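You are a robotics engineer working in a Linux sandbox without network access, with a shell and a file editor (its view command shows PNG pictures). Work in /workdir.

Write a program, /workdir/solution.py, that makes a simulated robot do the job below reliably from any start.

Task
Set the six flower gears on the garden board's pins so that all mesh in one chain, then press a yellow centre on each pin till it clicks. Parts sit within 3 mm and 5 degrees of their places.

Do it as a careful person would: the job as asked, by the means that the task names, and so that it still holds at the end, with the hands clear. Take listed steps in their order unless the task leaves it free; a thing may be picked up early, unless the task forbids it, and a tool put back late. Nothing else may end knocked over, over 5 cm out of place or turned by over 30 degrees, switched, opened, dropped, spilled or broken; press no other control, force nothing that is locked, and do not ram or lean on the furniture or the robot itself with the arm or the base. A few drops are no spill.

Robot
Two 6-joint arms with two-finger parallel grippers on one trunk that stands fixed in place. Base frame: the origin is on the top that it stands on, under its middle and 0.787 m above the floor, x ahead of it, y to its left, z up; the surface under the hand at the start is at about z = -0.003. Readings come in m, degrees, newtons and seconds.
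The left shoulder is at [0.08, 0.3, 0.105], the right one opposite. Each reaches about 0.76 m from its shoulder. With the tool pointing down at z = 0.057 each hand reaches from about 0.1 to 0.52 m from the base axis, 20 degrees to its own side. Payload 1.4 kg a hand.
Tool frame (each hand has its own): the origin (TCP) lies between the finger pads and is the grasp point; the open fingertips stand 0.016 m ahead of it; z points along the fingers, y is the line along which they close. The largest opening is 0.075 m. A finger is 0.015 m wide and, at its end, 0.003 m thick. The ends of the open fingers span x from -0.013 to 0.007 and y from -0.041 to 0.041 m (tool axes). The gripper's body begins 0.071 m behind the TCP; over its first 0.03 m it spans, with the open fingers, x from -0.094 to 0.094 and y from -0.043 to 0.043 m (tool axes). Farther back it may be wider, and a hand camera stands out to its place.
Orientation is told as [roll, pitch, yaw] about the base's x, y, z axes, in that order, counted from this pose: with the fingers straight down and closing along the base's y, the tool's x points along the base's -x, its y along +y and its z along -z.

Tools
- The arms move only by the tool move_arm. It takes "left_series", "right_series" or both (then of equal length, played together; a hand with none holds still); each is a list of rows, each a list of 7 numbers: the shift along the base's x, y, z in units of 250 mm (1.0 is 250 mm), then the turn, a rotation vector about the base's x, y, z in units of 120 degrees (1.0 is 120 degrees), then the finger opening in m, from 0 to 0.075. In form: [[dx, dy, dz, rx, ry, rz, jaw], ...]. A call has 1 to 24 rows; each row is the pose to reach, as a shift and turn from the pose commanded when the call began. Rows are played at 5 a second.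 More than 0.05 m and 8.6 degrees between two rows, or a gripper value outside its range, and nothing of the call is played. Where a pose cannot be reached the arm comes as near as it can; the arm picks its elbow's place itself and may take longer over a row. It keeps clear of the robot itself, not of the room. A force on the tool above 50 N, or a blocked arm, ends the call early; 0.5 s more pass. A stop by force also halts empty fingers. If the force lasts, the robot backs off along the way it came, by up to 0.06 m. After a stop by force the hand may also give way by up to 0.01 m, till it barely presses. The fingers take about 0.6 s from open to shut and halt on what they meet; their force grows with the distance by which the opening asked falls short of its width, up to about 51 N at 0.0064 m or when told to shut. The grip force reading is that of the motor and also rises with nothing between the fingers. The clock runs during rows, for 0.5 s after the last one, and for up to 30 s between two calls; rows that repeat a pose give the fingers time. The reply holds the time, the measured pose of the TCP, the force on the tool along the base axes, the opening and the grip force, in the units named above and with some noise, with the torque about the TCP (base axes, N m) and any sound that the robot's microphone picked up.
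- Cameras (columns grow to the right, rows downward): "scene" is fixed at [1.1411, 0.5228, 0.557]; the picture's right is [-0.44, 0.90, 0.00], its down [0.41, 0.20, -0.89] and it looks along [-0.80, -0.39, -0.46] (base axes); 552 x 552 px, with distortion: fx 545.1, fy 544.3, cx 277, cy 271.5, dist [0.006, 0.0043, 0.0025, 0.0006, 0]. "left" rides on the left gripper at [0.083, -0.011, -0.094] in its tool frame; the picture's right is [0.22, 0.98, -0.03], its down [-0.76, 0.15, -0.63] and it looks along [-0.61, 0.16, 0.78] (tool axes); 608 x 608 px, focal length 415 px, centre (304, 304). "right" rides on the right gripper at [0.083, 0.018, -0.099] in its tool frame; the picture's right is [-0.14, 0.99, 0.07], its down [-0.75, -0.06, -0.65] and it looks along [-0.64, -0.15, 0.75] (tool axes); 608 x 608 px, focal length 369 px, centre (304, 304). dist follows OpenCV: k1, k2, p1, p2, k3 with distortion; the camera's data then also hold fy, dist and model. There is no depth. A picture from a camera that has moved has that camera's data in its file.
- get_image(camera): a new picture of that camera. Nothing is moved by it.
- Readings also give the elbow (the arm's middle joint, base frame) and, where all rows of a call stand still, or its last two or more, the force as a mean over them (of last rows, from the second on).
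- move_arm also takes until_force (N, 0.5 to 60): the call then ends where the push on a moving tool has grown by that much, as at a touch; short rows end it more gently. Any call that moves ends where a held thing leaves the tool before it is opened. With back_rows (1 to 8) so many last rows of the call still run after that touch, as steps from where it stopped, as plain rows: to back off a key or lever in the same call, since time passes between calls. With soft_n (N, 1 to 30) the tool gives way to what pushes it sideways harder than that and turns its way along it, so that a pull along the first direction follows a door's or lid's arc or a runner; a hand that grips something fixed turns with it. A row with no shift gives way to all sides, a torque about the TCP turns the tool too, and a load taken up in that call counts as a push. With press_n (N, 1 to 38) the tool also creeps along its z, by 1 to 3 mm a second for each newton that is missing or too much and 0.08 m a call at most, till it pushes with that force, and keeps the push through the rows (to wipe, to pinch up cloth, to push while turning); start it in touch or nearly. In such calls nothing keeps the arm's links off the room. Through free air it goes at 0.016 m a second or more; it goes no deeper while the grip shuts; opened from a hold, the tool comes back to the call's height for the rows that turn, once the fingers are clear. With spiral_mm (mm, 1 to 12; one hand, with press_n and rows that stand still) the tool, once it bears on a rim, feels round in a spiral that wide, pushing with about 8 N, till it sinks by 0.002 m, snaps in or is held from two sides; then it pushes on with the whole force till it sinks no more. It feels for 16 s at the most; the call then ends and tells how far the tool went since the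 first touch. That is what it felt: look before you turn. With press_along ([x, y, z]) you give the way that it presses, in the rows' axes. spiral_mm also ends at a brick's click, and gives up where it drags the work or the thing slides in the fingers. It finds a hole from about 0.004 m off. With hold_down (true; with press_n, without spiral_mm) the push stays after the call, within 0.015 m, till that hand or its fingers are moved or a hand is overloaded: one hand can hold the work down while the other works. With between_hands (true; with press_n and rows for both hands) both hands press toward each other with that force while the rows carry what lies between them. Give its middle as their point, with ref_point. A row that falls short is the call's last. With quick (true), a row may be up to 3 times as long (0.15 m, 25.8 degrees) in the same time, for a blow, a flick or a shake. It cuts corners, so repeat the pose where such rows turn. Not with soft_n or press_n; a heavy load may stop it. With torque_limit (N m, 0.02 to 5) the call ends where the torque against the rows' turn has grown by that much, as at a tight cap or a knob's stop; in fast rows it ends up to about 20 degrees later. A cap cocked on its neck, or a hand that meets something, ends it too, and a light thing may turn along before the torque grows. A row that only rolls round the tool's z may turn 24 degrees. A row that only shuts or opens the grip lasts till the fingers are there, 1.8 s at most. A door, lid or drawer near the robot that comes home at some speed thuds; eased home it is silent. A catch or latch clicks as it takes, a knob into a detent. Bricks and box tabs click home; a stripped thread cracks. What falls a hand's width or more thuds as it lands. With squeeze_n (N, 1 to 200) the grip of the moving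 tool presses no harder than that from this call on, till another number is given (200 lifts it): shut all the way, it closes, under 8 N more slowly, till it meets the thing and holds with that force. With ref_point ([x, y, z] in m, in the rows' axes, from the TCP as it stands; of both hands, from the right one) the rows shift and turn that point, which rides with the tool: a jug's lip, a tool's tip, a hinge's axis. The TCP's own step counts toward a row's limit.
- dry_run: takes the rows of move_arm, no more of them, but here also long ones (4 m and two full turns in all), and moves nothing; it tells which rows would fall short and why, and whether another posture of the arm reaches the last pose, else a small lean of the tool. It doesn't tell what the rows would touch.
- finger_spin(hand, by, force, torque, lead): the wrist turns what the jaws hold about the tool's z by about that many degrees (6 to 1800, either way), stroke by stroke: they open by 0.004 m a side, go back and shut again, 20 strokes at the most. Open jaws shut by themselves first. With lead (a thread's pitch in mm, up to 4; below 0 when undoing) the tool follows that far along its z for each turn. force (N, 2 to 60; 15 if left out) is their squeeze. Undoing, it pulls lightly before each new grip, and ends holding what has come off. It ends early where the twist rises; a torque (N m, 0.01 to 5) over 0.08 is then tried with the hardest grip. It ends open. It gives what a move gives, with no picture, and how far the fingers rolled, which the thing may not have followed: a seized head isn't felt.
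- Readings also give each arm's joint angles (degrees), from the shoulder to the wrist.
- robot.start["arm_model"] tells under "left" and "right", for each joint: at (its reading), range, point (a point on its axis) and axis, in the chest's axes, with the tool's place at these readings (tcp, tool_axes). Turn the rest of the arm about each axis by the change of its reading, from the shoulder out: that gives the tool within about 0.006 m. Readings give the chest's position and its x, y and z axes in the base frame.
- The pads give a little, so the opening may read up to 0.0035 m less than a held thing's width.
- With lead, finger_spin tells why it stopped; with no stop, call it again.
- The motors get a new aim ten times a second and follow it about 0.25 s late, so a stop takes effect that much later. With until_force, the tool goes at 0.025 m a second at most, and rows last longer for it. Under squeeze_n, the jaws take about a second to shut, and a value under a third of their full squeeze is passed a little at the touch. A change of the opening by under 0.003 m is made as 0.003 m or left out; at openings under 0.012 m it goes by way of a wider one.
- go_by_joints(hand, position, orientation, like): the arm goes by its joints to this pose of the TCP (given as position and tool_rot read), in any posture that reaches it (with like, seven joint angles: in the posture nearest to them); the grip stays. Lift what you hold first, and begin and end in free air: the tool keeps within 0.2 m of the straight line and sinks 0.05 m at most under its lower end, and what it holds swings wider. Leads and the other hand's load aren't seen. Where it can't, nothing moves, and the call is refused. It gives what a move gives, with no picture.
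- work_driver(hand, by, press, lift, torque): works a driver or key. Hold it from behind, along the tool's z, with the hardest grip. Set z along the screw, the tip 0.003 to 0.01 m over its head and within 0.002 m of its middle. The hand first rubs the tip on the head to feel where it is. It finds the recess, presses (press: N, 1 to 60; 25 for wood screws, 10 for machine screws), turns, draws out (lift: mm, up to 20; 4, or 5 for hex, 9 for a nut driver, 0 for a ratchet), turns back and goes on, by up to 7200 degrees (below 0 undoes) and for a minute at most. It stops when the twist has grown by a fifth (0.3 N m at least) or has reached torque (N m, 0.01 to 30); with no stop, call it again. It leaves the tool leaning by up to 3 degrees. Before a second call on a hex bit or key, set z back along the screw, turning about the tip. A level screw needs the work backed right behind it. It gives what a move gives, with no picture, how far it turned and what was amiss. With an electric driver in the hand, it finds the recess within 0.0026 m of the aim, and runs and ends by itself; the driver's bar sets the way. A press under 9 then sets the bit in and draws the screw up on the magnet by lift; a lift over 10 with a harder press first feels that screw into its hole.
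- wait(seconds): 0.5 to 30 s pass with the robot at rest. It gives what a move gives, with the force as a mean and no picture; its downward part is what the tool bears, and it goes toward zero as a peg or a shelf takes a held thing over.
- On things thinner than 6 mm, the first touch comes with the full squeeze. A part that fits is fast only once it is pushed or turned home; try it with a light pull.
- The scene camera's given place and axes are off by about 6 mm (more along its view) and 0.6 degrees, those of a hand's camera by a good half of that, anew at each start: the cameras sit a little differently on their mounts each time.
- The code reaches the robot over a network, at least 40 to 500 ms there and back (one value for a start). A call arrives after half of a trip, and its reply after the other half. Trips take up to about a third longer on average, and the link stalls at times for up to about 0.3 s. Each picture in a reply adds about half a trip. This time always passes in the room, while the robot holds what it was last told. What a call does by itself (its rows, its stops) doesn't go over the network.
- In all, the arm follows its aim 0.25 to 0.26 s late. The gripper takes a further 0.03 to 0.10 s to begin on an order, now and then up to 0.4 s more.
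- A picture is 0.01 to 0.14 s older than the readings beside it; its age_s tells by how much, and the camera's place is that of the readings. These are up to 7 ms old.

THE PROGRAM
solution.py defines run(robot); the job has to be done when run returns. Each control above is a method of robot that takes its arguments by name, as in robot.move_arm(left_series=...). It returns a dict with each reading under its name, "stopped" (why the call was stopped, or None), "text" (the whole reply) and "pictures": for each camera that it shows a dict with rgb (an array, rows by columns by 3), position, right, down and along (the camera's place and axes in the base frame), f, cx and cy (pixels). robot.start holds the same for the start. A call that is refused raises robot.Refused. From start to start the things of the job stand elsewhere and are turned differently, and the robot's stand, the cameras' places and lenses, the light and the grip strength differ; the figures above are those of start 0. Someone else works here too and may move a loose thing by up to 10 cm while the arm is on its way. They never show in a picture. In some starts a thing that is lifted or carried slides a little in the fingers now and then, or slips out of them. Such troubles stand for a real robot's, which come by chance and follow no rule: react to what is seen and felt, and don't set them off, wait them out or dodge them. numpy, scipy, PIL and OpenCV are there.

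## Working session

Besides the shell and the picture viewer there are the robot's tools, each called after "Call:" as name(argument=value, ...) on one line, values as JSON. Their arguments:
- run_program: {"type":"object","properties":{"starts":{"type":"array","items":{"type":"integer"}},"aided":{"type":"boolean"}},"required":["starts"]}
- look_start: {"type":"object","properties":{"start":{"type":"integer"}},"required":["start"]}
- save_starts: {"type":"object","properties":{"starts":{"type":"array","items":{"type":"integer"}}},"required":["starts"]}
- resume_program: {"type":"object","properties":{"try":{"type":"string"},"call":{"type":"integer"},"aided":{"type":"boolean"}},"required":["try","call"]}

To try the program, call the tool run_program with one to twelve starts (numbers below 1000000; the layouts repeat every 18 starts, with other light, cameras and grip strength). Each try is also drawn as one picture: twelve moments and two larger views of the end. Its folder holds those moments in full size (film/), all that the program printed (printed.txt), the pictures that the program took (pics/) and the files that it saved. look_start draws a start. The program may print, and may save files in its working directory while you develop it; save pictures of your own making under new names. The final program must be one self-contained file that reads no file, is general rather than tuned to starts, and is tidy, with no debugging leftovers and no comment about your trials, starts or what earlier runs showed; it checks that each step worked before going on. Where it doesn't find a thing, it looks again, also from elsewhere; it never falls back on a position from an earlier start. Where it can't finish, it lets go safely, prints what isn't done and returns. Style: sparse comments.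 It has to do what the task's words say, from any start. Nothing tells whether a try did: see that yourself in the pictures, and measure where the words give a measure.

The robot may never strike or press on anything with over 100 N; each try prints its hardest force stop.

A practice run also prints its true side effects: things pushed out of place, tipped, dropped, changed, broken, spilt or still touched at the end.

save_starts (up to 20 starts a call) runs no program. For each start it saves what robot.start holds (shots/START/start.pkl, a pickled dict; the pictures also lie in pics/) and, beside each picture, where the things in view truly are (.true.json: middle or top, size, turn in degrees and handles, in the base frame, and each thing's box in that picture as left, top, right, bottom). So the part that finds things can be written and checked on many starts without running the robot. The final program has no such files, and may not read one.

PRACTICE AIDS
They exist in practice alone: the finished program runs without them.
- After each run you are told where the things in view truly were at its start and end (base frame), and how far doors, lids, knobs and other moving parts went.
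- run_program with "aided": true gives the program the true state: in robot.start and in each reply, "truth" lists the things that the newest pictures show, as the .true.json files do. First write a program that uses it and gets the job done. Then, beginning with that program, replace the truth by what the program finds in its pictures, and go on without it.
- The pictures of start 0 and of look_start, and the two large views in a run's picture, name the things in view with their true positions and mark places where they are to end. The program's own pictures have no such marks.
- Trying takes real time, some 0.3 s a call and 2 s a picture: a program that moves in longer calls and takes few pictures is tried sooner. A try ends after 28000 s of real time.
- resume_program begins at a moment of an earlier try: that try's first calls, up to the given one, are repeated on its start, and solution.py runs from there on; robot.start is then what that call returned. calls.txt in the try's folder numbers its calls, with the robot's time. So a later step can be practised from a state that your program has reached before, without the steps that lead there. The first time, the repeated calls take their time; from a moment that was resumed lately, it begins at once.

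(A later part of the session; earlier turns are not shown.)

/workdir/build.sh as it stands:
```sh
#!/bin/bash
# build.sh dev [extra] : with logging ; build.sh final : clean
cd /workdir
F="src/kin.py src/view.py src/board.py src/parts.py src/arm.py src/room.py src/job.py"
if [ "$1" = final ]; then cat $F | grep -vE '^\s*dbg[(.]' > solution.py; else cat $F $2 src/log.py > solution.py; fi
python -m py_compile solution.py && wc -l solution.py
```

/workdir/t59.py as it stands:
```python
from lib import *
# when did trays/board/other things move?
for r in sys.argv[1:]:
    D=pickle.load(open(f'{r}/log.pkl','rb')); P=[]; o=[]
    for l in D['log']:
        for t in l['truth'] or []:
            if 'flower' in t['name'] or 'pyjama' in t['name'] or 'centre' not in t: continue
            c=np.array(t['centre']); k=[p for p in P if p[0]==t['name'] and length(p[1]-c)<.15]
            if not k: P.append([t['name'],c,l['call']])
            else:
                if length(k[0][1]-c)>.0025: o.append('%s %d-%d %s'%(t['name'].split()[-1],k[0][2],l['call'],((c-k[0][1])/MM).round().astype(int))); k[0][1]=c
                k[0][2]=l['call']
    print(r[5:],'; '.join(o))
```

```bash
cd /workdir && cp final_v3.py solution.py && cat sum.sh && ./sum.sh 041 | cut -c1-200 | head -70
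```

```text
#!/bin/bash
cd /workdir; for r in runs/$1_*; do echo "${r:14} snaps $(grep -c snap $r/dbg.txt) det $(grep -c DETOUR $r/dbg.txt) $(grep TROUBLE $r/dbg.txt | sed 's/ [0-9]* TROUBLE//;s/the yellow centre/cap/;s/the //g' | cut -c1-38| tr '\n' ';')"; done; python t59.py runs/$1_* | awk 'NF>1'
212 snaps 6 det 1 250 cap isn't where it was;
231 snaps 6 det 0 
232 snaps 6 det 1 
233 snaps 6 det 0 
234 snaps 6 det 0 
248 snaps 6 det 2 198 left hand was stopped: stopped in ;
```

```bash
cd /workdir && grep -n -B8 -A14 TROUBLE runs/041_start248/dbg.txt | cut -c1-190; echo ------; grep -n -B3 -A16 TROUBLE runs/041_start212/dbg.txt | cut -c1-190; grep -h clutter runs/041_*/dbg.txt | cut -c1-250
```

```text
125-185 342 OFF [-0.3, -0.6, 0.5] -0.0 0.5 [0.9, -1.8, 4.6]
126-189 348 board 9 9 [0.06, 0.07, 0.07] [-0.0, -0.1, 0.4] 0.0 [([0.1, -0.0, 0.6], 0.0), ([-0.1, 0.0, 0.4], 0.0)]
127-189 348 SEATED 75 ([-0.1, -0.4, 0.3], -0.1, 0.1)
128-189 348 plan red gear 0 ('left', 30, -15, 6) 64 2 
129-191 353 see 76 (0, (0.76), [0.8, -2.8, 6.1], (7.5), 0.2, [])
130-193 356 see 77 (0, (0.76), [-0.1, 0.5, -1.2], (6.3), 0.2, [])
131-195 360 width 18.5 20.9 [-1.9, 0.6, -0.3]
132-197 362 grip 78 ((0.67), [-0.3, -0.0, 0.0], (-0.03), 0.1) 18.5
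133:198 364 TROUBLE the left hand was stopped: stopped in row 7 (left hand): the held thing left the tool; the commanded pose is now the measured one
134-205 377 found red gear [(0.82, 0)]
135-205 377 found yellow centre [(0.98, 0), (0.93, 0), (0.9, 0)]
136-205 377 plan red gear 0 ('left', 30, -15, 7) 63 2 
137-207 388 see 81 (0, (0.78), [1.4, -1.7, -0.6], (6.1), 0.3, [])
138-209 391 see 82 (0, (0.76), [-0.7, 1.4, 0.5], (6.6), 0.3, [])
139-211 395 width 18.5 20.9 [-2.4, -0.0, 2.3]
140-213 396 grip 83 ((0.7), [-0.2, -0.0, -0.1], (-0.01), 0.2) 18.5
141-215 402 grip 84 ((0.68), [-0.1, -0.0, 0.2], (-0.03), 0.1) 18.5
142-215 402 board 2 2 [0.19, 0.21, 0.34] [-0.1, 1.9, 1.0] 0.1 [([-0.1, -0.5, 0.4], -0.0)]
143-215 402 OFF [2.8, -2.1, 37.0] 0.0 1.6 [1.7, -0.9, -0.1]
144-217 406 grip 85 ((0.68), [-0.0, 0.0, 0.0], (-0.02), 0.0) 18.4
145-217 406 board 1 1 [0.23, 0.21, 0.38] [0.2, -1.0, 0.8] 0.0 [([-0.1, -0.4, 0.3], -0.0)]
146-217 406 OFF [0.3, 1.0, 33.3] -0.3 1.0 [1.0, -1.0, 0.6]
147-219 408 grip 86 ((0.68), [-0.1, 0.0, 0.1], (-0.01), 0.1) 18.4
------
183-248 390 plan yellow centre 0 ('left', 5, 0, 5) 24 2 
184-250 394 see 96 (0, (0.0), [-12.5, 10.4, 1.9], (1.9), 0.3, [])
185-250 394 see 96 (0, (0.0), [-7.6, 28.4, -9.2], (-9.2), 0.2, [])
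186:250 394 TROUBLE the yellow centre isn't where it was
187-256 405 found yellow centre [(0.91, 0), (0.9, 0)]
188-256 405 plan yellow centre 0 ('left', 20, 0, 4) 42 2 
189-259 415 see 99 (0, (0.89), [-2.6, 1.5, 5.5], (5.5), 0.3, [])
190-261 418 see 100 (0, (0.88), [1.5, -1.0, 0.4], (5.9), 1.5, [])
191-262 419 down [-2.4, 0.2, 4.7]
192-264 421 width 18.1 20.081 [-0.4, -0.0, 1.7]
193-266 423 grip 101 ((0.53), [0.3, 0.1, 0.2], (0.06), 0.0) 18.1
194-266 423 grip 101 ((0.53), [0.3, 0.1, 0.3], (0.06), 0.0) 18.1
195-268 428 grip 102 ((0.85), [-0.0, -0.0, -0.0], (0.02), 0.0) 18.1
196-268 428 board 4 4 [0.12, 0.07, 0.08] [-0.1, 1.6, 0.5] 0.1 [([-0.2, -0.2, -0.0], -0.2), ([-0.4, 0.4, 0.5], 0.0)]
197-268 428 OFF [-2.2, 2.3, 21.2] 0.5 0.4 [1.8, -0.1, 0.8]
198-270 431 grip 103 ((0.82), [-0.0, -0.0, -0.0], (-0.0), 0.0) 18.1
199-270 431 board 4 4 [0.09, 0.06, 0.07] [-0.4, -0.9, 0.5] 0.1 [([-0.1, -0.1, -0.1], 0.0), ([-0.5, 0.5, 0.6], 0.0)]
200-270 431 OFF [0.6, -0.4, 16.5] -0.4 0.2 [0.5, -0.5, 0.3]
201-272 433 grip 104 ((0.77), [-0.1, 0.1, -0.0], (0.11), 0.0) 18.1
202-272 433 board 2 2 [0.12, 0.08, 0.07] [-0.1, 0.0, 0.2] 0.1 [([-0.8, -0.2, 0.5], 0.1), ([-0.5, 0.5, 0.7], -0.0)]
73 108 clutter [[0.17, 0.84, 0.22, 0.01, 0.0], [0.21, 0.84, 0.13, 0.0, 0.01]]
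73 109 clutter [[0.65, -0.77, 0.1, 0.01, 0.03], [0.81, -0.7, 0.09, 0.02, 0.04], [0.8, -0.64, 0.1, 0.02, 0.02], [0.83, -0.18, 0.1, 0.01, 0.02], [0.77, -0.14, 0.09, 0.01, 0.01], [0.71, 0.0, 0.13, 0.01, 0.02], [0.79, 0.03, 0.08, 0.04, 0.05]]
71 134 clutter [[0.7, -0.19, 0.11, 0.04, 0.05], [0.52, 0.42, 0.11, 0.06, 0.03], [0.69, 0.66, 0.18, 0.05, 0.04], [0.49, 0.71, 0.22, 0.03, 0.01], [0.78, 0.8, 0.13, 0.04, 0.01]]
73 120 clutter [[0.3, 0.55, 0.1, 0.03, 0.01]]
73 118 clutter [[0.77, -0.07, 0.12, 0.01, 0.02], [0.74, 0.03, 0.1, 0.06, 0.06], [0.77, 0.35, 0.12, 0.04, 0.02], [0.27, 0.57, 0.15, 0.03, 0.03]]
73 127 clutter [[0.09, 0.81, 0.21, 0.01, 0.04], [0.15, 0.83, 0.15, 0.01, 0.01]]
```

```bash
cd /workdir && ./build.sh final && cp solution.py final_v4.py && awk 'length>120' solution.py | wc -l; grep -nE 'dbg|traceback|pickle|truth|open\(' solution.py; python -m pyflakes solution.py 2>&1 | head; diff final_v3.py final_v4.py
```

```text
2108 solution.py
0
python3.13: No module named pyflakes
1240,1241c1240,1242
< def table_grid(step):
<     return np.stack(np.meshgrid(np.arange(-0.05, 0.85, step), np.arange(-0.85, 0.85, step)), -1)
---
> def table_grid(step, border=0.0):
>     far = 0.85 + border
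>     return np.stack(np.meshgrid(np.arange(-0.05 - border, far, step), np.arange(-far, far, step)), -1)
1262c1263
<     grid = table_grid(0.008)
---
>     grid, wide = table_grid(0.008), table_grid(0.008, 0.24)
1267,1268c1268,1269
<     def layer(images, z):
<         spots = [view.project(flat3(grid, z)) for view in views]
---
>     def layer(images, points):
>         spots = [view.project(points) for view in views]
1279c1280
<     colours, seen = layer(shades(), table)
---
>     colours, seen = layer(shades(), flat3(wide, table))
1287c1288
<         cells = (view.on_plane(pixels, table)[..., :2] - grid[0, 0]) / 0.008
---
>         cells = (view.on_plane(pixels, table)[..., :2] - wide[0, 0]) / 0.008
1291c1292
<         values, seen = layer(odd, table + level)
---
>         values, seen = layer(odd, flat3(grid, table + level))
1624a1626,1631
>     def discount_clutter(self, place):
>         """Forgets clutter at or just behind place: a part, or the floor past the table's edge, can pass for it."""
>         foot = self.handiest(place)[0].chain.foot
>         self.clutter = [s for s in self.clutter if clearance(np.r_[place, 0.07][None], [s]) > 0
>                         or length(flat3(s) - foot) < length(place - foot) - 0.04]
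> 
1631a1639,1640
> # From this lean of the tool on, its camera sees a held part too nearly edge-on to line it up well with a pin.
> STEEP = 40
1763a1773,1774
>                 if plan and direct and plan.lean >= STEEP and not item.put_down:
>                     plan = self.plan(item, self.detours(item, pin), margin) or plan
1765a1777
>         self.room.discount_clutter(items[0].pose[:3, 3])
```

Call:
run_program(starts=[235,236,237,238,239,240,241,242,243,244,245,246])

```text
start 235: the program ran to its end; ended at 722 s after 396 calls; force stops 0; side effects: none; picture: runs/042_start235/film.png
truly, at the start (base frame, m): garden board middle [0.462, 0.067, 0.024], turned -1.0 degrees; red flower gear middle [0.448, 0.444, 0.017], turned -26.0 degrees; blue flower gear middle [0.531, -0.078, 0.006], turned 12.0 degrees; orange flower gear middle [0.433, -0.286, 0.011], turned -19.0 degrees; white flower gear middle [0.424, 0.306, 0.011], turned -62.0 degrees; pink flower gear middle [0.361, 0.443, 0.011], turned -35.0 degrees; purple flower gear middle [0.32, -0.275, 0.011], turned 92.0 degrees; flower centre middle [0.427, 0.356, 0.009], turned -151.0 degrees; flower centre middle [0.342, 0.556, 0.005], turned 120.0 degrees; flower centre middle [0.324, 0.344, 0.009], turned -165.0 degrees; flower centre middle [0.361, -0.221, 0.009], turned 71.0 degrees; flower centre middle [0.379, -0.168, 0.009], turned -50.0 degrees; flower centre middle [0.334, -0.13, 0.009], turned 173.0 degrees; activity tray middle [0.374, -0.228, 0.002], turned -93.0 degrees; activity tray middle [0.394, 0.387, 0.002], turned -90.0 degrees; toothpaste tube middle [0.198, 0.149, 0.067], turned -132.0 degrees
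truly, at the end (base frame, m): garden board middle [0.462, 0.067, 0.024], turned -1.0 degrees; red flower gear middle [0.372, 0.096, 0.036], turned -41.0 degrees; blue flower gear middle [0.417, 0.057, 0.03], turned 49.0 degrees; orange flower gear middle [0.455, 0.09, 0.03], turned -11.0 degrees; white flower gear middle [0.487, 0.057, 0.03], turned -31.0 degrees; pink flower gear middle [0.524, 0.081, 0.03], turned -83.0 degrees; purple flower gear middle [0.556, 0.034, 0.03], turned 132.0 degrees; flower centre middle [0.524, 0.081, 0.049], turned 176.0 degrees; flower centre middle [0.372, 0.096, 0.049], turned 42.0 degrees; flower centre middle [0.487, 0.057, 0.049], turned 152.0 degrees; flower centre middle [0.455, 0.09, 0.049], turned 111.0 degrees; flower centre middle [0.556, 0.033, 0.049], turned -17.0 degrees; flower centre middle [0.417, 0.057, 0.049], turned -129.0 degrees; activity tray middle [0.394, 0.387, 0.002], turned -90.0 degrees; activity tray middle [0.374, -0.228, 0.002], turned -93.0 degrees; toothpaste tube middle [0.198, 0.149, 0.067], turned -132.0 degrees

start 236: the program ran to its end; ended at 656 s after 332 calls; force stops 0; side effects: none; picture: runs/042_start236/film.png
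truly, at the start (base frame, m): garden board middle [0.25, 0.193, 0.026], turned -92.0 degrees; red flower gear middle [0.342, 0.527, 0.018], turned 104.0 degrees; blue flower gear middle [0.323, -0.05, 0.014], turned 125.0 degrees; orange flower gear middle [0.333, -0.199, 0.011], turned -17.0 degrees; white flower gear middle [0.366, 0.439, 0.011], turned 72.0 degrees; pink flower gear middle [0.239, 0.52, 0.011], turned -91.0 degrees; purple flower gear middle [0.217, -0.192, 0.011], turned 94.0 degrees; flower centre middle [0.249, 0.443, 0.009], turned -177.0 degrees; flower centre middle [0.222, 0.661, 0.004], turned 164.0 degrees; flower centre middle [0.177, 0.429, 0.009], turned 136.0 degrees; flower centre middle [0.429, 0.108, 0.004], turned 111.0 degrees; flower centre middle [0.324, -0.122, 0.009], turned 118.0 degrees; flower centre middle [0.182, -0.115, 0.009], turned 96.0 degrees; activity tray middle [0.284, 0.491, 0.001], turned -92.0 degrees; activity tray middle [0.27, -0.142, 0.001], turned -91.0 degrees; purple pyjama top middle [0.397, -0.513, -0.003], its own corners (two of the hem, then the upper outer ends) [[0.14, -0.328, -0.003], [0.136, -0.692, -0.002], [0.521, -0.789, -0.002], [0.527, -0.24, -0.002]], the middle of its top edge [0.621, -0.515, -0.003], 100% lying open
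truly, at the end (base frame, m): garden board middle [0.25, 0.193, 0.026], turned -92.0 degrees; red flower gear middle [0.285, 0.294, 0.039], turned -1.0 degrees; blue flower gear middle [0.239, 0.243, 0.033], turned 145.0 degrees; orange flower gear middle [0.277, 0.199, 0.033], turned 11.0 degrees; white flower gear middle [0.238, 0.164, 0.033], turned 22.0 degrees; pink flower gear middle [0.265, 0.121, 0.033], turned -145.0 degrees; purple flower gear middle [0.211, 0.086, 0.033], turned 147.0 degrees; flower centre middle [0.277, 0.199, 0.054], turned 121.0 degrees; flower centre middle [0.285, 0.294, 0.054], turned 103.0 degrees; flower centre middle [0.24, 0.243, 0.054], turned 118.0 degrees; flower centre middle [0.239, 0.164, 0.054], turned 93.0 degrees; flower centre middle [0.211, 0.086, 0.054], turned 146.0 degrees; flower centre middle [0.266, 0.122, 0.054], turned 124.0 degrees; activity tray middle [0.284, 0.491, 0.001], turned -92.0 degrees; purple pyjama top middle [0.397, -0.513, -0.003], its own corners (two of the hem, then the upper outer ends) [[0.14, -0.328, -0.003], [0.136, -0.692, -0.002], [0.521, -0.789, -0.002], [0.527, -0.24, -0.002]], the middle of its top edge [0.621, -0.515, -0.003], 100% lying open; activity tray middle [0.271, -0.142, 0.001], turned -91.0 degrees

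start 237: the program ran to its end; ended at 679 s after 364 calls; force stops 0; side effects: none; picture: runs/042_start237/film.png
truly, at the start (base frame, m): garden board middle [0.39, 0.228, 0.021], turned 8.0 degrees; red flower gear middle [0.381, 0.547, 0.014], turned 162.0 degrees; blue flower gear middle [0.28, 0.513, 0.008], turned 87.0 degrees; orange flower gear middle [0.409, -0.225, 0.008], turned -15.0 degrees; white flower gear middle [0.373, 0.442, 0.008], turned -32.0 degrees; pink flower gear middle [0.405, -0.1, 0.008], turned -73.0 degrees; purple flower gear middle [0.289, -0.222, 0.008], turned 96.0 degrees; flower centre middle [0.454, 0.412, 0.006], turned -58.0 degrees; flower centre middle [0.285, 0.405, 0.006], turned 54.0 degrees; flower centre middle [0.306, 0.447, 0.006], turned -17.0 degrees; flower centre middle [0.327, -0.121, 0.006], turned 106.0 degrees; flower centre middle [0.328, -0.013, 0.002], turned -95.0 degrees; flower centre middle [0.289, -0.162, 0.006], turned 62.0 degrees; activity tray middle [0.333, 0.475, -0.001], turned -81.0 degrees; seeds tin middle [0.074, 0.496, 0.051], turned 172.0 degrees; activity tray middle [0.343, -0.169, -0.001], turned -89.0 degrees
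truly, at the end (base frame, m): garden board middle [0.39, 0.228, 0.021], turned 8.0 degrees; red flower gear middle [0.294, 0.243, 0.033], turned 125.0 degrees; blue flower gear middle [0.347, 0.211, 0.027], turned 58.0 degrees; orange flower gear middle [0.38, 0.251, 0.027], turned -2.0 degrees; white flower gear middle [0.418, 0.222, 0.027], turned -22.0 degrees; pink flower gear middle [0.452, 0.252, 0.027], turned -41.0 degrees; purple flower gear middle [0.491, 0.209, 0.027], turned 141.0 degrees; flower centre middle [0.38, 0.251, 0.046], turned -81.0 degrees; flower centre middle [0.418, 0.222, 0.046], turned 2.0 degrees; flower centre middle [0.451, 0.253, 0.046], turned -54.0 degrees; flower centre middle [0.346, 0.211, 0.046], turned 145.0 degrees; flower centre middle [0.294, 0.244, 0.046], turned -59.0 degrees; flower centre middle [0.492, 0.209, 0.046], turned 117.0 degrees; activity tray middle [0.333, 0.475, -0.001], turned -81.0 degrees; seeds tin middle [0.074, 0.496, 0.051], turned 172.0 degrees; purple pyjama top middle [0.525, -0.499, -0.004], its own corners (two of the hem, then the upper outer ends) [[0.249, -0.341, -0.005], [0.283, -0.705, -0.003], [0.677, -0.76, -0.003], [0.625, -0.214, -0.003]], the middle of its top edge [0.748, -0.478, -0.005], 100% lying open
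Setback: the yellow centre isn't where it was.

start 238: the program ran to its end; ended at 563 s after 335 calls; force stops 0; side effects: none; picture: runs/042_start238/film.png
truly, at the start (base frame, m): garden board middle [0.296, -0.028, 0.021], turned 79.0 degrees; red flower gear middle [0.21, -0.362, 0.014], turned -153.0 degrees; blue flower gear middle [0.3, 0.234, 0.007], turned -119.0 degrees; orange flower gear middle [0.353, 0.348, 0.007], turned 150.0 degrees; white flower gear middle [0.208, -0.228, 0.007], turned 89.0 degrees; pink flower gear middle [0.305, -0.332, 0.007], turned -149.0 degrees; purple flower gear middle [0.462, 0.315, 0.007], turned -99.0 degrees; flower centre middle [0.229, -0.473, 0.0], turned -124.0 degrees; flower centre middle [0.297, -0.271, 0.005], turned -64.0 degrees; flower centre middle [0.351, -0.289, 0.005], turned 101.0 degrees; flower centre middle [0.403, 0.264, 0.005], turned 36.0 degrees; flower centre middle [0.36, 0.191, 0.005], turned 150.0 degrees; flower centre middle [0.448, 0.185, 0.005], turned 138.0 degrees; activity tray middle [0.4, 0.28, -0.002], turned 76.0 degrees; activity tray middle [0.255, -0.329, -0.002], turned 77.0 degrees; model tower middle [0.643, 0.426, 0.077], turned -131.0 degrees
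truly, at the end (base frame, m): garden board middle [0.296, -0.028, 0.021], turned 79.0 degrees; red flower gear middle [0.245, -0.123, 0.033], turned -146.0 degrees; blue flower gear middle [0.298, -0.08, 0.027], turned 173.0 degrees; orange flower gear middle [0.268, -0.031, 0.027], turned 124.0 degrees; white flower gear middle [0.312, 0.0, 0.027], turned -167.0 degrees; pink flower gear middle [0.291, 0.044, 0.027], turned -74.0 degrees; purple flower gear middle [0.351, 0.072, 0.027], turned -144.0 degrees; flower centre middle [0.245, -0.124, 0.047], turned -28.0 degrees; flower centre middle [0.268, -0.03, 0.047], turned -15.0 degrees; flower centre middle [0.298, -0.08, 0.047], turned 137.0 degrees; flower centre middle [0.312, 0.0, 0.047], turned -3.0 degrees; flower centre middle [0.291, 0.045, 0.047], turned 109.0 degrees; flower centre middle [0.351, 0.073, 0.047], turned 113.0 degrees; activity tray middle [0.255, -0.329, -0.002], turned 77.0 degrees; activity tray middle [0.4, 0.28, -0.002], turned 76.0 degrees; purple pyjama top middle [0.363, 0.657, -0.006], its own corners (two of the hem, then the upper outer ends) [[0.57, 0.417, -0.006], [0.66, 0.77, -0.005], [0.307, 0.954, -0.005], [0.173, 0.422, -0.005]], the middle of its top edge [0.146, 0.712, -0.006], 100% lying open
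Setback: the yellow centre isn't where it was.

start 239: the program ran to its end; ended at 542 s after 314 calls; force stops 0; side effects: none; picture: runs/042_start239/film.png
truly, at the start (base frame, m): garden board middle [0.245, 0.297, 0.023], turned -70.0 degrees; red flower gear middle [0.203, 0.671, 0.017], turned -113.0 degrees; blue flower gear middle [0.331, 0.031, 0.011], turned 132.0 degrees; orange flower gear middle [0.105, 0.628, 0.011], turned -118.0 degrees; white flower gear middle [0.259, 0.573, 0.011], turned 178.0 degrees; pink flower gear middle [0.38, -0.045, 0.011], turned 39.0 degrees; purple flower gear middle [0.28, -0.093, 0.011], turned 159.0 degrees; flower centre middle [0.172, 0.578, 0.009], turned -144.0 degrees; flower centre middle [0.132, 0.572, 0.009], turned 84.0 degrees; flower centre middle [0.245, 0.513, 0.009], turned -47.0 degrees; flower centre middle [0.285, 0.002, 0.009], turned -17.0 degrees; flower centre middle [0.25, 0.027, 0.009], turned 26.0 degrees; flower centre middle [0.236, -0.002, 0.009], turned 6.0 degrees; purple pyjama top middle [0.519, -0.381, -0.002], its own corners (two of the hem, then the upper outer ends) [[0.227, -0.258, -0.002], [0.305, -0.615, -0.001], [0.702, -0.622, -0.001], [0.585, -0.086, -0.001]], the middle of its top edge [0.738, -0.333, -0.002], 100% lying open; activity tray middle [0.307, -0.026, 0.002], turned -77.0 degrees; activity tray middle [0.181, 0.607, 0.002], turned -84.0 degrees
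truly, at the end (base frame, m): garden board middle [0.245, 0.297, 0.023], turned -70.0 degrees; red flower gear middle [0.24, 0.402, 0.036], turned -153.0 degrees; blue flower gear middle [0.217, 0.339, 0.03], turned 157.0 degrees; orange flower gear middle [0.267, 0.313, 0.03], turned 163.0 degrees; white flower gear middle [0.245, 0.266, 0.03], turned 120.0 degrees; pink flower gear middle [0.285, 0.239, 0.03], turned 114.0 degrees; purple flower gear middle [0.248, 0.185, 0.03], turned -171.0 degrees; flower centre middle [0.248, 0.185, 0.048], turned 117.0 degrees; flower centre middle [0.216, 0.339, 0.048], turned 32.0 degrees; flower centre middle [0.239, 0.402, 0.048], turned -116.0 degrees; flower centre middle [0.285, 0.238, 0.048], turned 18.0 degrees; flower centre middle [0.245, 0.266, 0.048], turned 136.0 degrees; flower centre middle [0.267, 0.313, 0.048], turned 73.0 degrees; purple pyjama top middle [0.519, -0.381, -0.002], its own corners (two of the hem, then the upper outer ends) [[0.227, -0.258, -0.002], [0.305, -0.615, -0.001], [0.702, -0.622, -0.001], [0.585, -0.086, -0.001]], the middle of its top edge [0.738, -0.333, -0.002], 100% lying open; activity tray middle [0.181, 0.606, 0.002], turned -84.0 degrees

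start 240: the program ran to its end; ended at 763 s after 381 calls; force stops 0; side effects: none; picture: runs/042_start240/film.png
truly, at the start (base frame, m): garden board middle [0.46, -0.055, 0.02], turned -177.0 degrees; red flower gear middle [0.414, 0.358, 0.018], turned -151.0 degrees; blue flower gear middle [0.395, -0.314, 0.006], turned -11.0 degrees; orange flower gear middle [0.394, -0.421, 0.006], turned -20.0 degrees; white flower gear middle [0.479, 0.242, 0.012], turned -146.0 degrees; pink flower gear middle [0.277, 0.311, 0.006], turned -111.0 degrees; purple flower gear middle [0.289, -0.41, 0.006], turned 91.0 degrees; flower centre middle [0.331, 0.228, 0.004], turned 130.0 degrees; flower centre middle [0.294, 0.176, 0.004], turned 137.0 degrees; flower centre middle [0.298, 0.215, 0.004], turned -73.0 degrees; flower centre middle [0.327, -0.321, 0.004], turned -32.0 degrees; flower centre middle [0.471, -0.329, -0.001], turned 147.0 degrees; flower centre middle [0.272, -0.321, 0.004], turned -51.0 degrees; activity tray middle [0.357, 0.278, -0.003], turned -69.0 degrees; activity tray middle [0.339, -0.367, -0.003], turned -94.0 degrees; folded pyjama top middle [0.62, 0.132, -0.181]
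truly, at the end (base frame, m): garden board middle [0.46, -0.055, 0.02], turned -177.0 degrees; red flower gear middle [0.564, -0.081, 0.034], turned 139.0 degrees; blue flower gear middle [0.51, -0.04, 0.027], turned 23.0 degrees; orange flower gear middle [0.47, -0.081, 0.027], turned -12.0 degrees; white flower gear middle [0.43, -0.046, 0.027], turned 160.0 degrees; pink flower gear middle [0.391, -0.076, 0.027], turned -166.0 degrees; purple flower gear middle [0.351, -0.025, 0.027], turned 166.0 degrees; flower centre middle [0.51, -0.04, 0.048], turned 43.0 degrees; flower centre middle [0.43, -0.046, 0.048], turned 81.0 degrees; flower centre middle [0.351, -0.025, 0.048], turned -118.0 degrees; flower centre middle [0.391, -0.077, 0.048], turned 1.0 degrees; flower centre middle [0.564, -0.081, 0.048], turned 135.0 degrees; flower centre middle [0.469, -0.081, 0.048], turned -17.0 degrees; activity tray middle [0.339, -0.367, -0.003], turned -94.0 degrees; activity tray middle [0.357, 0.278, -0.003], turned -69.0 degrees; purple pyjama top middle [0.484, -0.718, -0.007], its own corners (two of the hem, then the upper outer ends) [[0.227, -0.532, -0.008], [0.222, -0.896, -0.007], [0.607, -0.994, -0.007], [0.615, -0.445, -0.007]], the middle of its top edge [0.708, -0.721, -0.008], 100% lying open
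Setback: the pink gear isn't where it was.

start 241: the program ran to its end; ended at 595 s after 340 calls; force stops 0; side effects: none; picture: runs/042_start241/film.png
truly, at the start (base frame, m): garden board middle [0.386, 0.062, 0.026], turned 7.0 degrees; red flower gear middle [0.303, 0.47, 0.019], turned -71.0 degrees; blue flower gear middle [0.381, -0.143, 0.013], turned 81.0 degrees; orange flower gear middle [0.416, -0.217, 0.013], turned 10.0 degrees; white flower gear middle [0.315, 0.344, 0.013], turned 12.0 degrees; pink flower gear middle [0.185, 0.432, 0.013], turned -68.0 degrees; purple flower gear middle [0.301, -0.292, 0.013], turned -62.0 degrees; flower centre middle [0.168, 0.37, 0.011], turned -179.0 degrees; flower centre middle [0.265, 0.325, 0.011], turned 119.0 degrees; flower centre middle [0.192, 0.34, 0.011], turned 11.0 degrees; flower centre middle [0.338, -0.208, 0.011], turned -28.0 degrees; flower centre middle [0.325, -0.143, 0.011], turned 149.0 degrees; flower centre middle [0.266, -0.199, 0.011], turned -46.0 degrees; activity tray middle [0.345, -0.233, 0.004], turned -81.0 degrees; seeds tin middle [0.559, 0.398, 0.055], turned 20.0 degrees; activity tray middle [0.254, 0.412, 0.004], turned -82.0 degrees
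truly, at the end (base frame, m): garden board middle [0.386, 0.062, 0.026], turned 7.0 degrees; red flower gear middle [0.291, 0.079, 0.038], turned 159.0 degrees; blue flower gear middle [0.342, 0.045, 0.032], turned 109.0 degrees; orange flower gear middle [0.376, 0.084, 0.032], turned 14.0 degrees; white flower gear middle [0.413, 0.055, 0.032], turned 41.0 degrees; pink flower gear middle [0.446, 0.085, 0.032], turned 174.0 degrees; purple flower gear middle [0.486, 0.041, 0.032], turned -30.0 degrees; flower centre middle [0.413, 0.055, 0.05], turned 53.0 degrees; flower centre middle [0.447, 0.085, 0.05], turned 66.0 degrees; flower centre middle [0.376, 0.084, 0.05], turned -86.0 degrees; flower centre middle [0.291, 0.079, 0.05], turned -36.0 degrees; flower centre middle [0.342, 0.045, 0.05], turned 169.0 degrees; flower centre middle [0.486, 0.041, 0.05], turned -11.0 degrees; activity tray middle [0.254, 0.412, 0.004], turned -82.0 degrees; model tower middle [0.499, 0.544, 0.083], turned -9.0 degrees; activity tray middle [0.345, -0.233, 0.004], turned -81.0 degrees

start 242: the program ran to its end; ended at 610 s after 358 calls; force stops 0; side effects: none; picture: runs/042_start242/film.png
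truly, at the start (base frame, m): garden board middle [0.457, 0.129, 0.025], turned 173.0 degrees; red flower gear middle [0.594, 0.526, 0.019], turned -140.0 degrees; blue flower gear middle [0.471, -0.135, 0.012], turned 23.0 degrees; orange flower gear middle [0.428, -0.244, 0.012], turned -25.0 degrees; white flower gear middle [0.576, 0.432, 0.012], turned 131.0 degrees; pink flower gear middle [0.45, 0.533, 0.012], turned -178.0 degrees; purple flower gear middle [0.307, -0.22, 0.012], turned 86.0 degrees; flower centre middle [0.494, 0.387, 0.011], turned 28.0 degrees; flower centre middle [0.531, 0.362, 0.011], turned -38.0 degrees; flower centre middle [0.474, 0.433, 0.011], turned 155.0 degrees; flower centre middle [0.414, -0.127, 0.011], turned -43.0 degrees; flower centre middle [0.406, -0.072, 0.011], turned 38.0 degrees; flower centre middle [0.317, -0.16, 0.011], turned -140.0 degrees; activity tray middle [0.37, -0.175, 0.004], turned -99.0 degrees; activity tray middle [0.511, 0.458, 0.004], turned -99.0 degrees; shampoo bottle middle [0.224, 0.122, 0.083], turned -28.0 degrees
truly, at the end (base frame, m): garden board middle [0.457, 0.129, 0.025], turned 173.0 degrees; red flower gear middle [0.548, 0.089, 0.037], turned 175.0 degrees; blue flower gear middle [0.505, 0.135, 0.031], turned 85.0 degrees; orange flower gear middle [0.461, 0.104, 0.031], turned 38.0 degrees; white flower gear middle [0.431, 0.143, 0.031], turned 105.0 degrees; pink flower gear middle [0.39, 0.12, 0.031], turned 152.0 degrees; purple flower gear middle [0.362, 0.174, 0.031], turned 130.0 degrees; flower centre middle [0.431, 0.142, 0.05], turned -10.0 degrees; flower centre middle [0.362, 0.174, 0.05], turned -75.0 degrees; flower centre middle [0.548, 0.089, 0.05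], turned 118.0 degrees; flower centre middle [0.461, 0.104, 0.05], turned -20.0 degrees; flower centre middle [0.505, 0.135, 0.05], turned 121.0 degrees; flower centre middle [0.391, 0.121, 0.05], turned -116.0 degrees; purple pyjama top middle [0.436, -0.559, 0.0], its own corners (two of the hem, then the upper outer ends) [[0.216, -0.331, -0.001], [0.147, -0.69, 0.0], [0.509, -0.853, 0.0], [0.613, -0.314, 0.0]], the middle of its top edge [0.656, -0.602, -0.001], 100% lying open; activity tray middle [0.511, 0.458, 0.004], turned -99.0 degrees; shampoo bottle middle [0.224, 0.122, 0.083], turned -28.0 degrees
Setback: the blue gear missed its pin.
Setback: the yellow centre isn't where it was.

start 243: the program ran to its end; ended at 681 s after 333 calls; force stops 0; side effects: none; picture: runs/042_start243/film.png
truly, at the start (base frame, m): garden board middle [0.432, 0.104, 0.027], turned -11.0 degrees; red flower gear middle [0.445, 0.47, 0.02], turned 163.0 degrees; blue flower gear middle [0.311, 0.542, 0.013], turned -59.0 degrees; orange flower gear middle [0.386, -0.223, 0.013], turned -27.0 degrees; white flower gear middle [0.416, 0.363, 0.013], turned -122.0 degrees; pink flower gear middle [0.412, -0.108, 0.013], turned -125.0 degrees; purple flower gear middle [0.293, -0.188, 0.013], turned 150.0 degrees; flower centre middle [0.348, 0.428, 0.011], turned -37.0 degrees; flower centre middle [0.273, 0.409, 0.011], turned 53.0 degrees; flower centre middle [0.269, 0.473, 0.011], turned 30.0 degrees; flower centre middle [0.304, -0.127, 0.011], turned -168.0 degrees; flower centre middle [0.345, -0.149, 0.011], turned 140.0 degrees; flower centre middle [0.334, -0.086, 0.011], turned -123.0 degrees; activity tray middle [0.336,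 -0.158, 0.004], turned -101.0 degrees; activity tray middle [0.366, 0.461, 0.004], turned -104.0 degrees; purple pyjama top middle [0.456, -0.54, 0.0], its own corners (two of the hem, then the upper outer ends) [[0.202, -0.35, -0.001], [0.191, -0.714, 0.0], [0.574, -0.818, 0.0], [0.591, -0.269, 0.0]], the middle of its top edge [0.68, -0.547, -0.001], 100% lying open
truly, at the end (base frame, m): garden board middle [0.432, 0.104, 0.027], turned -11.0 degrees; red flower gear middle [0.343, 0.152, 0.04], turned 115.0 degrees; blue flower gear middle [0.383, 0.102, 0.033], turned -85.0 degrees; orange flower gear middle [0.43, 0.13, 0.033], turned 22.0 degrees; white flower gear middle [0.458, 0.088, 0.033], turned -106.0 degrees; pink flower gear middle [0.501, 0.106, 0.033], turned -111.0 degrees; purple flower gear middle [0.526, 0.05, 0.033], turned -172.0 degrees; flower centre middle [0.458, 0.088, 0.053], turned -94.0 degrees; flower centre middle [0.383, 0.102, 0.053], turned -5.0 degrees; flower centre middle [0.501, 0.107, 0.053], turned 19.0 degrees; flower centre middle [0.342, 0.153, 0.053], turned -149.0 degrees; flower centre middle [0.526, 0.05, 0.053], turned 171.0 degrees; flower centre middle [0.43, 0.13, 0.053], turned -91.0 degrees; activity tray middle [0.366, 0.461, 0.004], turned -104.0 degrees; seeds tin middle [0.15, 0.57, 0.054], turned 67.0 degrees; purple pyjama top middle [0.456, -0.54, 0.0], its own corners (two of the hem, then the upper outer ends) [[0.202, -0.35, -0.001], [0.191, -0.714, 0.0], [0.574, -0.818, 0.0], [0.591, -0.269, 0.0]], the middle of its top edge [0.68, -0.547, -0.001], 100% lying open

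start 244: the program ran to its end; ended at 708 s after 382 calls; force stops 0; side effects: none; picture: runs/042_start244/film.png
truly, at the start (base frame, m): garden board middle [0.449, 0.168, 0.023], turned -171.0 degrees; red flower gear middle [0.269, -0.2, 0.016], turned -58.0 degrees; blue flower gear middle [0.381, -0.091, 0.01], turned -3.0 degrees; orange flower gear middle [0.381, -0.206, 0.01], turned 17.0 degrees; white flower gear middle [0.479, 0.328, 0.014], turned 110.0 degrees; pink flower gear middle [0.358, 0.526, 0.01], turned 130.0 degrees; purple flower gear middle [0.482, 0.476, 0.01], turned 85.0 degrees; flower centre middle [0.351, 0.429, 0.008], turned 97.0 degrees; flower centre middle [0.422, 0.389, 0.008], turned -27.0 degrees; flower centre middle [0.299, 0.385, 0.008], turned 116.0 degrees; flower centre middle [0.344, -0.136, 0.008], turned 157.0 degrees; flower centre middle [0.258, -0.127, 0.008], turned 150.0 degrees; flower centre middle [0.253, -0.048, 0.008], turned 160.0 degrees; activity tray middle [0.423, 0.448, 0.0], turned -103.0 degrees; activity tray middle [0.318, -0.164, 0.0], turned -98.0 degrees; purple pyjama top middle [0.381, -0.576, -0.003], its own corners (two of the hem, then the upper outer ends) [[0.156, -0.352, -0.004], [0.094, -0.711, -0.003], [0.46, -0.868, -0.003], [0.553, -0.327, -0.003]], the middle of its top edge [0.602, -0.614, -0.004], 100% lying open
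truly, at the end (base frame, m): garden board middle [0.449, 0.168, 0.023], turned -171.0 degrees; red flower gear middle [0.549, 0.155, 0.036], turned -32.0 degrees; blue flower gear middle [0.494, 0.187, 0.029], turned 98.0 degrees; orange flower gear middle [0.461, 0.145, 0.029], turned 57.0 degrees; white flower gear middle [0.421, 0.174, 0.029], turned 118.0 degrees; pink flower gear middle [0.388, 0.141, 0.029], turned 73.0 degrees; purple flower gear middle [0.345, 0.185, 0.029], turned 41.0 degrees; flower centre middle [0.388, 0.141, 0.049], turned 47.0 degrees; flower centre middle [0.421, 0.173, 0.049], turned -67.0 degrees; flower centre middle [0.345, 0.185, 0.049], turned 110.0 degrees; flower centre middle [0.461, 0.145, 0.049], turned -161.0 degrees; flower centre middle [0.494, 0.187, 0.049], turned -152.0 degrees; flower centre middle [0.549, 0.155, 0.049], turned -123.0 degrees; activity tray middle [0.423, 0.448, 0.0], turned -103.0 degrees; purple pyjama top middle [0.381, -0.576, -0.003], its own corners (two of the hem, then the upper outer ends) [[0.156, -0.352, -0.004], [0.094, -0.711, -0.003], [0.46, -0.868, -0.003], [0.553, -0.327, -0.003]], the middle of its top edge [0.602, -0.614, -0.004], 100% lying open; activity tray middle [0.318, -0.164, 0.0], turned -98.0 degrees
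Setback: the red gear doesn't lie still.
Setback: the red gear doesn't lie still.
Setback: the red gear doesn't lie still.
Setback: the red gear doesn't lie still.
Setback: the red gear doesn't lie still.

start 245: the program ran to its end; ended at 622 s after 334 calls; force stops 0; side effects: none; picture: runs/042_start245/film.png
truly, at the start (base frame, m): garden board middle [0.44, -0.002, 0.024], turned -150.0 degrees; red flower gear middle [0.397, 0.347, 0.018], turned -179.0 degrees; blue flower gear middle [0.501, -0.197, 0.019], turned -76.0 degrees; orange flower gear middle [0.473, -0.37, 0.012], turned -10.0 degrees; white flower gear middle [0.393, 0.235, 0.012], turned -21.0 degrees; pink flower gear middle [0.243, 0.371, 0.012], turned 159.0 degrees; purple flower gear middle [0.355, -0.378, 0.012], turned 101.0 degrees; flower centre middle [0.261, 0.255, 0.01], turned 9.0 degrees; flower centre middle [0.471, 0.161, 0.004], turned -78.0 degrees; flower centre middle [0.32, 0.454, 0.004], turned -93.0 degrees; flower centre middle [0.409, -0.265, 0.01], turned 2.0 degrees; flower centre middle [0.396, -0.221, 0.01], turned 101.0 degrees; flower centre middle [0.339, -0.218, 0.01], turned -15.0 degrees; activity tray middle [0.403, -0.32, 0.003], turned -84.0 degrees; activity tray middle [0.334, 0.302, 0.003], turned -84.0 degrees; seeds tin middle [0.593, 0.252, 0.054], turned 116.0 degrees
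truly, at the end (base frame, m): garden board middle [0.44, -0.002, 0.024], turned -150.0 degrees; red flower gear middle [0.542, 0.022, 0.036], turned 121.0 degrees; blue flower gear middle [0.477, 0.033, 0.03], turned -58.0 degrees; orange flower gear middle [0.459, -0.02, 0.03], turned 45.0 degrees; white flower gear middle [0.41, -0.006, 0.03], turned -86.0 degrees; pink flower gear middle [0.39, -0.05, 0.03], turned 63.0 degrees; purple flower gear middle [0.332, -0.023, 0.03], turned 163.0 degrees; flower centre middle [0.41, -0.007, 0.049], turned -34.0 degrees; flower centre middle [0.542, 0.022, 0.049], turned -46.0 degrees; flower centre middle [0.477, 0.033, 0.049], turned -153.0 degrees; flower centre middle [0.39, -0.051, 0.049], turned 32.0 degrees; flower centre middle [0.332, -0.024, 0.049], turned 56.0 degrees; flower centre middle [0.459, -0.02, 0.049], turned -73.0 degrees; activity tray middle [0.334, 0.302, 0.003], turned -84.0 degrees; activity tray middle [0.403, -0.32, 0.003], turned -84.0 degrees; seeds tin middle [0.593, 0.252, 0.054], turned 116.0 degrees

start 246: the program ran to its end; ended at 647 s after 331 calls; force stops 0; side effects: none; picture: runs/042_start246/film.png
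truly, at the start (base frame, m): garden board middle [0.265, 0.125, 0.02], turned -85.0 degrees; red flower gear middle [0.312, 0.499, 0.013], turned -100.0 degrees; blue flower gear middle [0.334, -0.15, 0.007], turned 165.0 degrees; orange flower gear middle [0.36, -0.26, 0.007], turned -8.0 degrees; white flower gear middle [0.337, 0.35, 0.011], turned 72.0 degrees; pink flower gear middle [0.182, 0.496, 0.007], turned 52.0 degrees; purple flower gear middle [0.247, -0.27, 0.007], turned 103.0 degrees; flower centre middle [0.381, 0.598, 0.0], turned -144.0 degrees; flower centre middle [0.225, 0.448, 0.005], turned -19.0 degrees; flower centre middle [0.252, 0.347, 0.005], turned -91.0 degrees; flower centre middle [0.263, -0.162, 0.005], turned -102.0 degrees; flower centre middle [0.387, -0.04, 0.0], turned 26.0 degrees; flower centre middle [0.242, -0.062, 0.0], turned 2.0 degrees; activity tray middle [0.292, -0.214, -0.002], turned -82.0 degrees; activity tray middle [0.255, 0.44, -0.002], turned -85.0 degrees; purple pyjama top middle [0.439, -0.56, -0.006], its own corners (two of the hem, then the upper outer ends) [[0.167, -0.396, -0.007], [0.192, -0.76, -0.005], [0.584, -0.825, -0.006], [0.547, -0.278, -0.006]], the middle of its top edge [0.662, -0.545, -0.007], 100% lying open
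truly, at the end (base frame, m): garden board middle [0.265, 0.125, 0.02], turned -85.0 degrees; red flower gear middle [0.287, 0.223, 0.032], turned -173.0 degrees; blue flower gear middle [0.251, 0.171, 0.026], turned -175.0 degrees; orange flower gear middle [0.289, 0.135, 0.026], turned 52.0 degrees; white flower gear middle [0.258, 0.097, 0.026], turned 23.0 degrees; pink flower gear middle [0.287, 0.061, 0.026], turned -72.0 degrees; purple flower gear middle [0.24, 0.023, 0.026], turned 153.0 degrees; flower centre middle [0.25, 0.171, 0.045], turned 144.0 degrees; flower centre middle [0.287, 0.062, 0.045], turned -105.0 degrees; flower centre middle [0.258, 0.097, 0.045], turned 122.0 degrees; flower centre middle [0.24, 0.023, 0.045], turned -81.0 degrees; flower centre middle [0.287, 0.223, 0.045], turned 18.0 degrees; flower centre middle [0.289, 0.135, 0.045], turned 40.0 degrees; activity tray middle [0.255, 0.44, -0.002], turned -85.0 degrees; purple pyjama top middle [0.439, -0.56, -0.006], its own corners (two of the hem, then the upper outer ends) [[0.167, -0.396, -0.007], [0.192, -0.76, -0.005], [0.584, -0.825, -0.006], [0.547, -0.278, -0.006]], the middle of its top edge [0.662, -0.545, -0.007], 100% lying open; shampoo bottle middle [0.524, 0.58, 0.077], turned 160.0 degrees
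```

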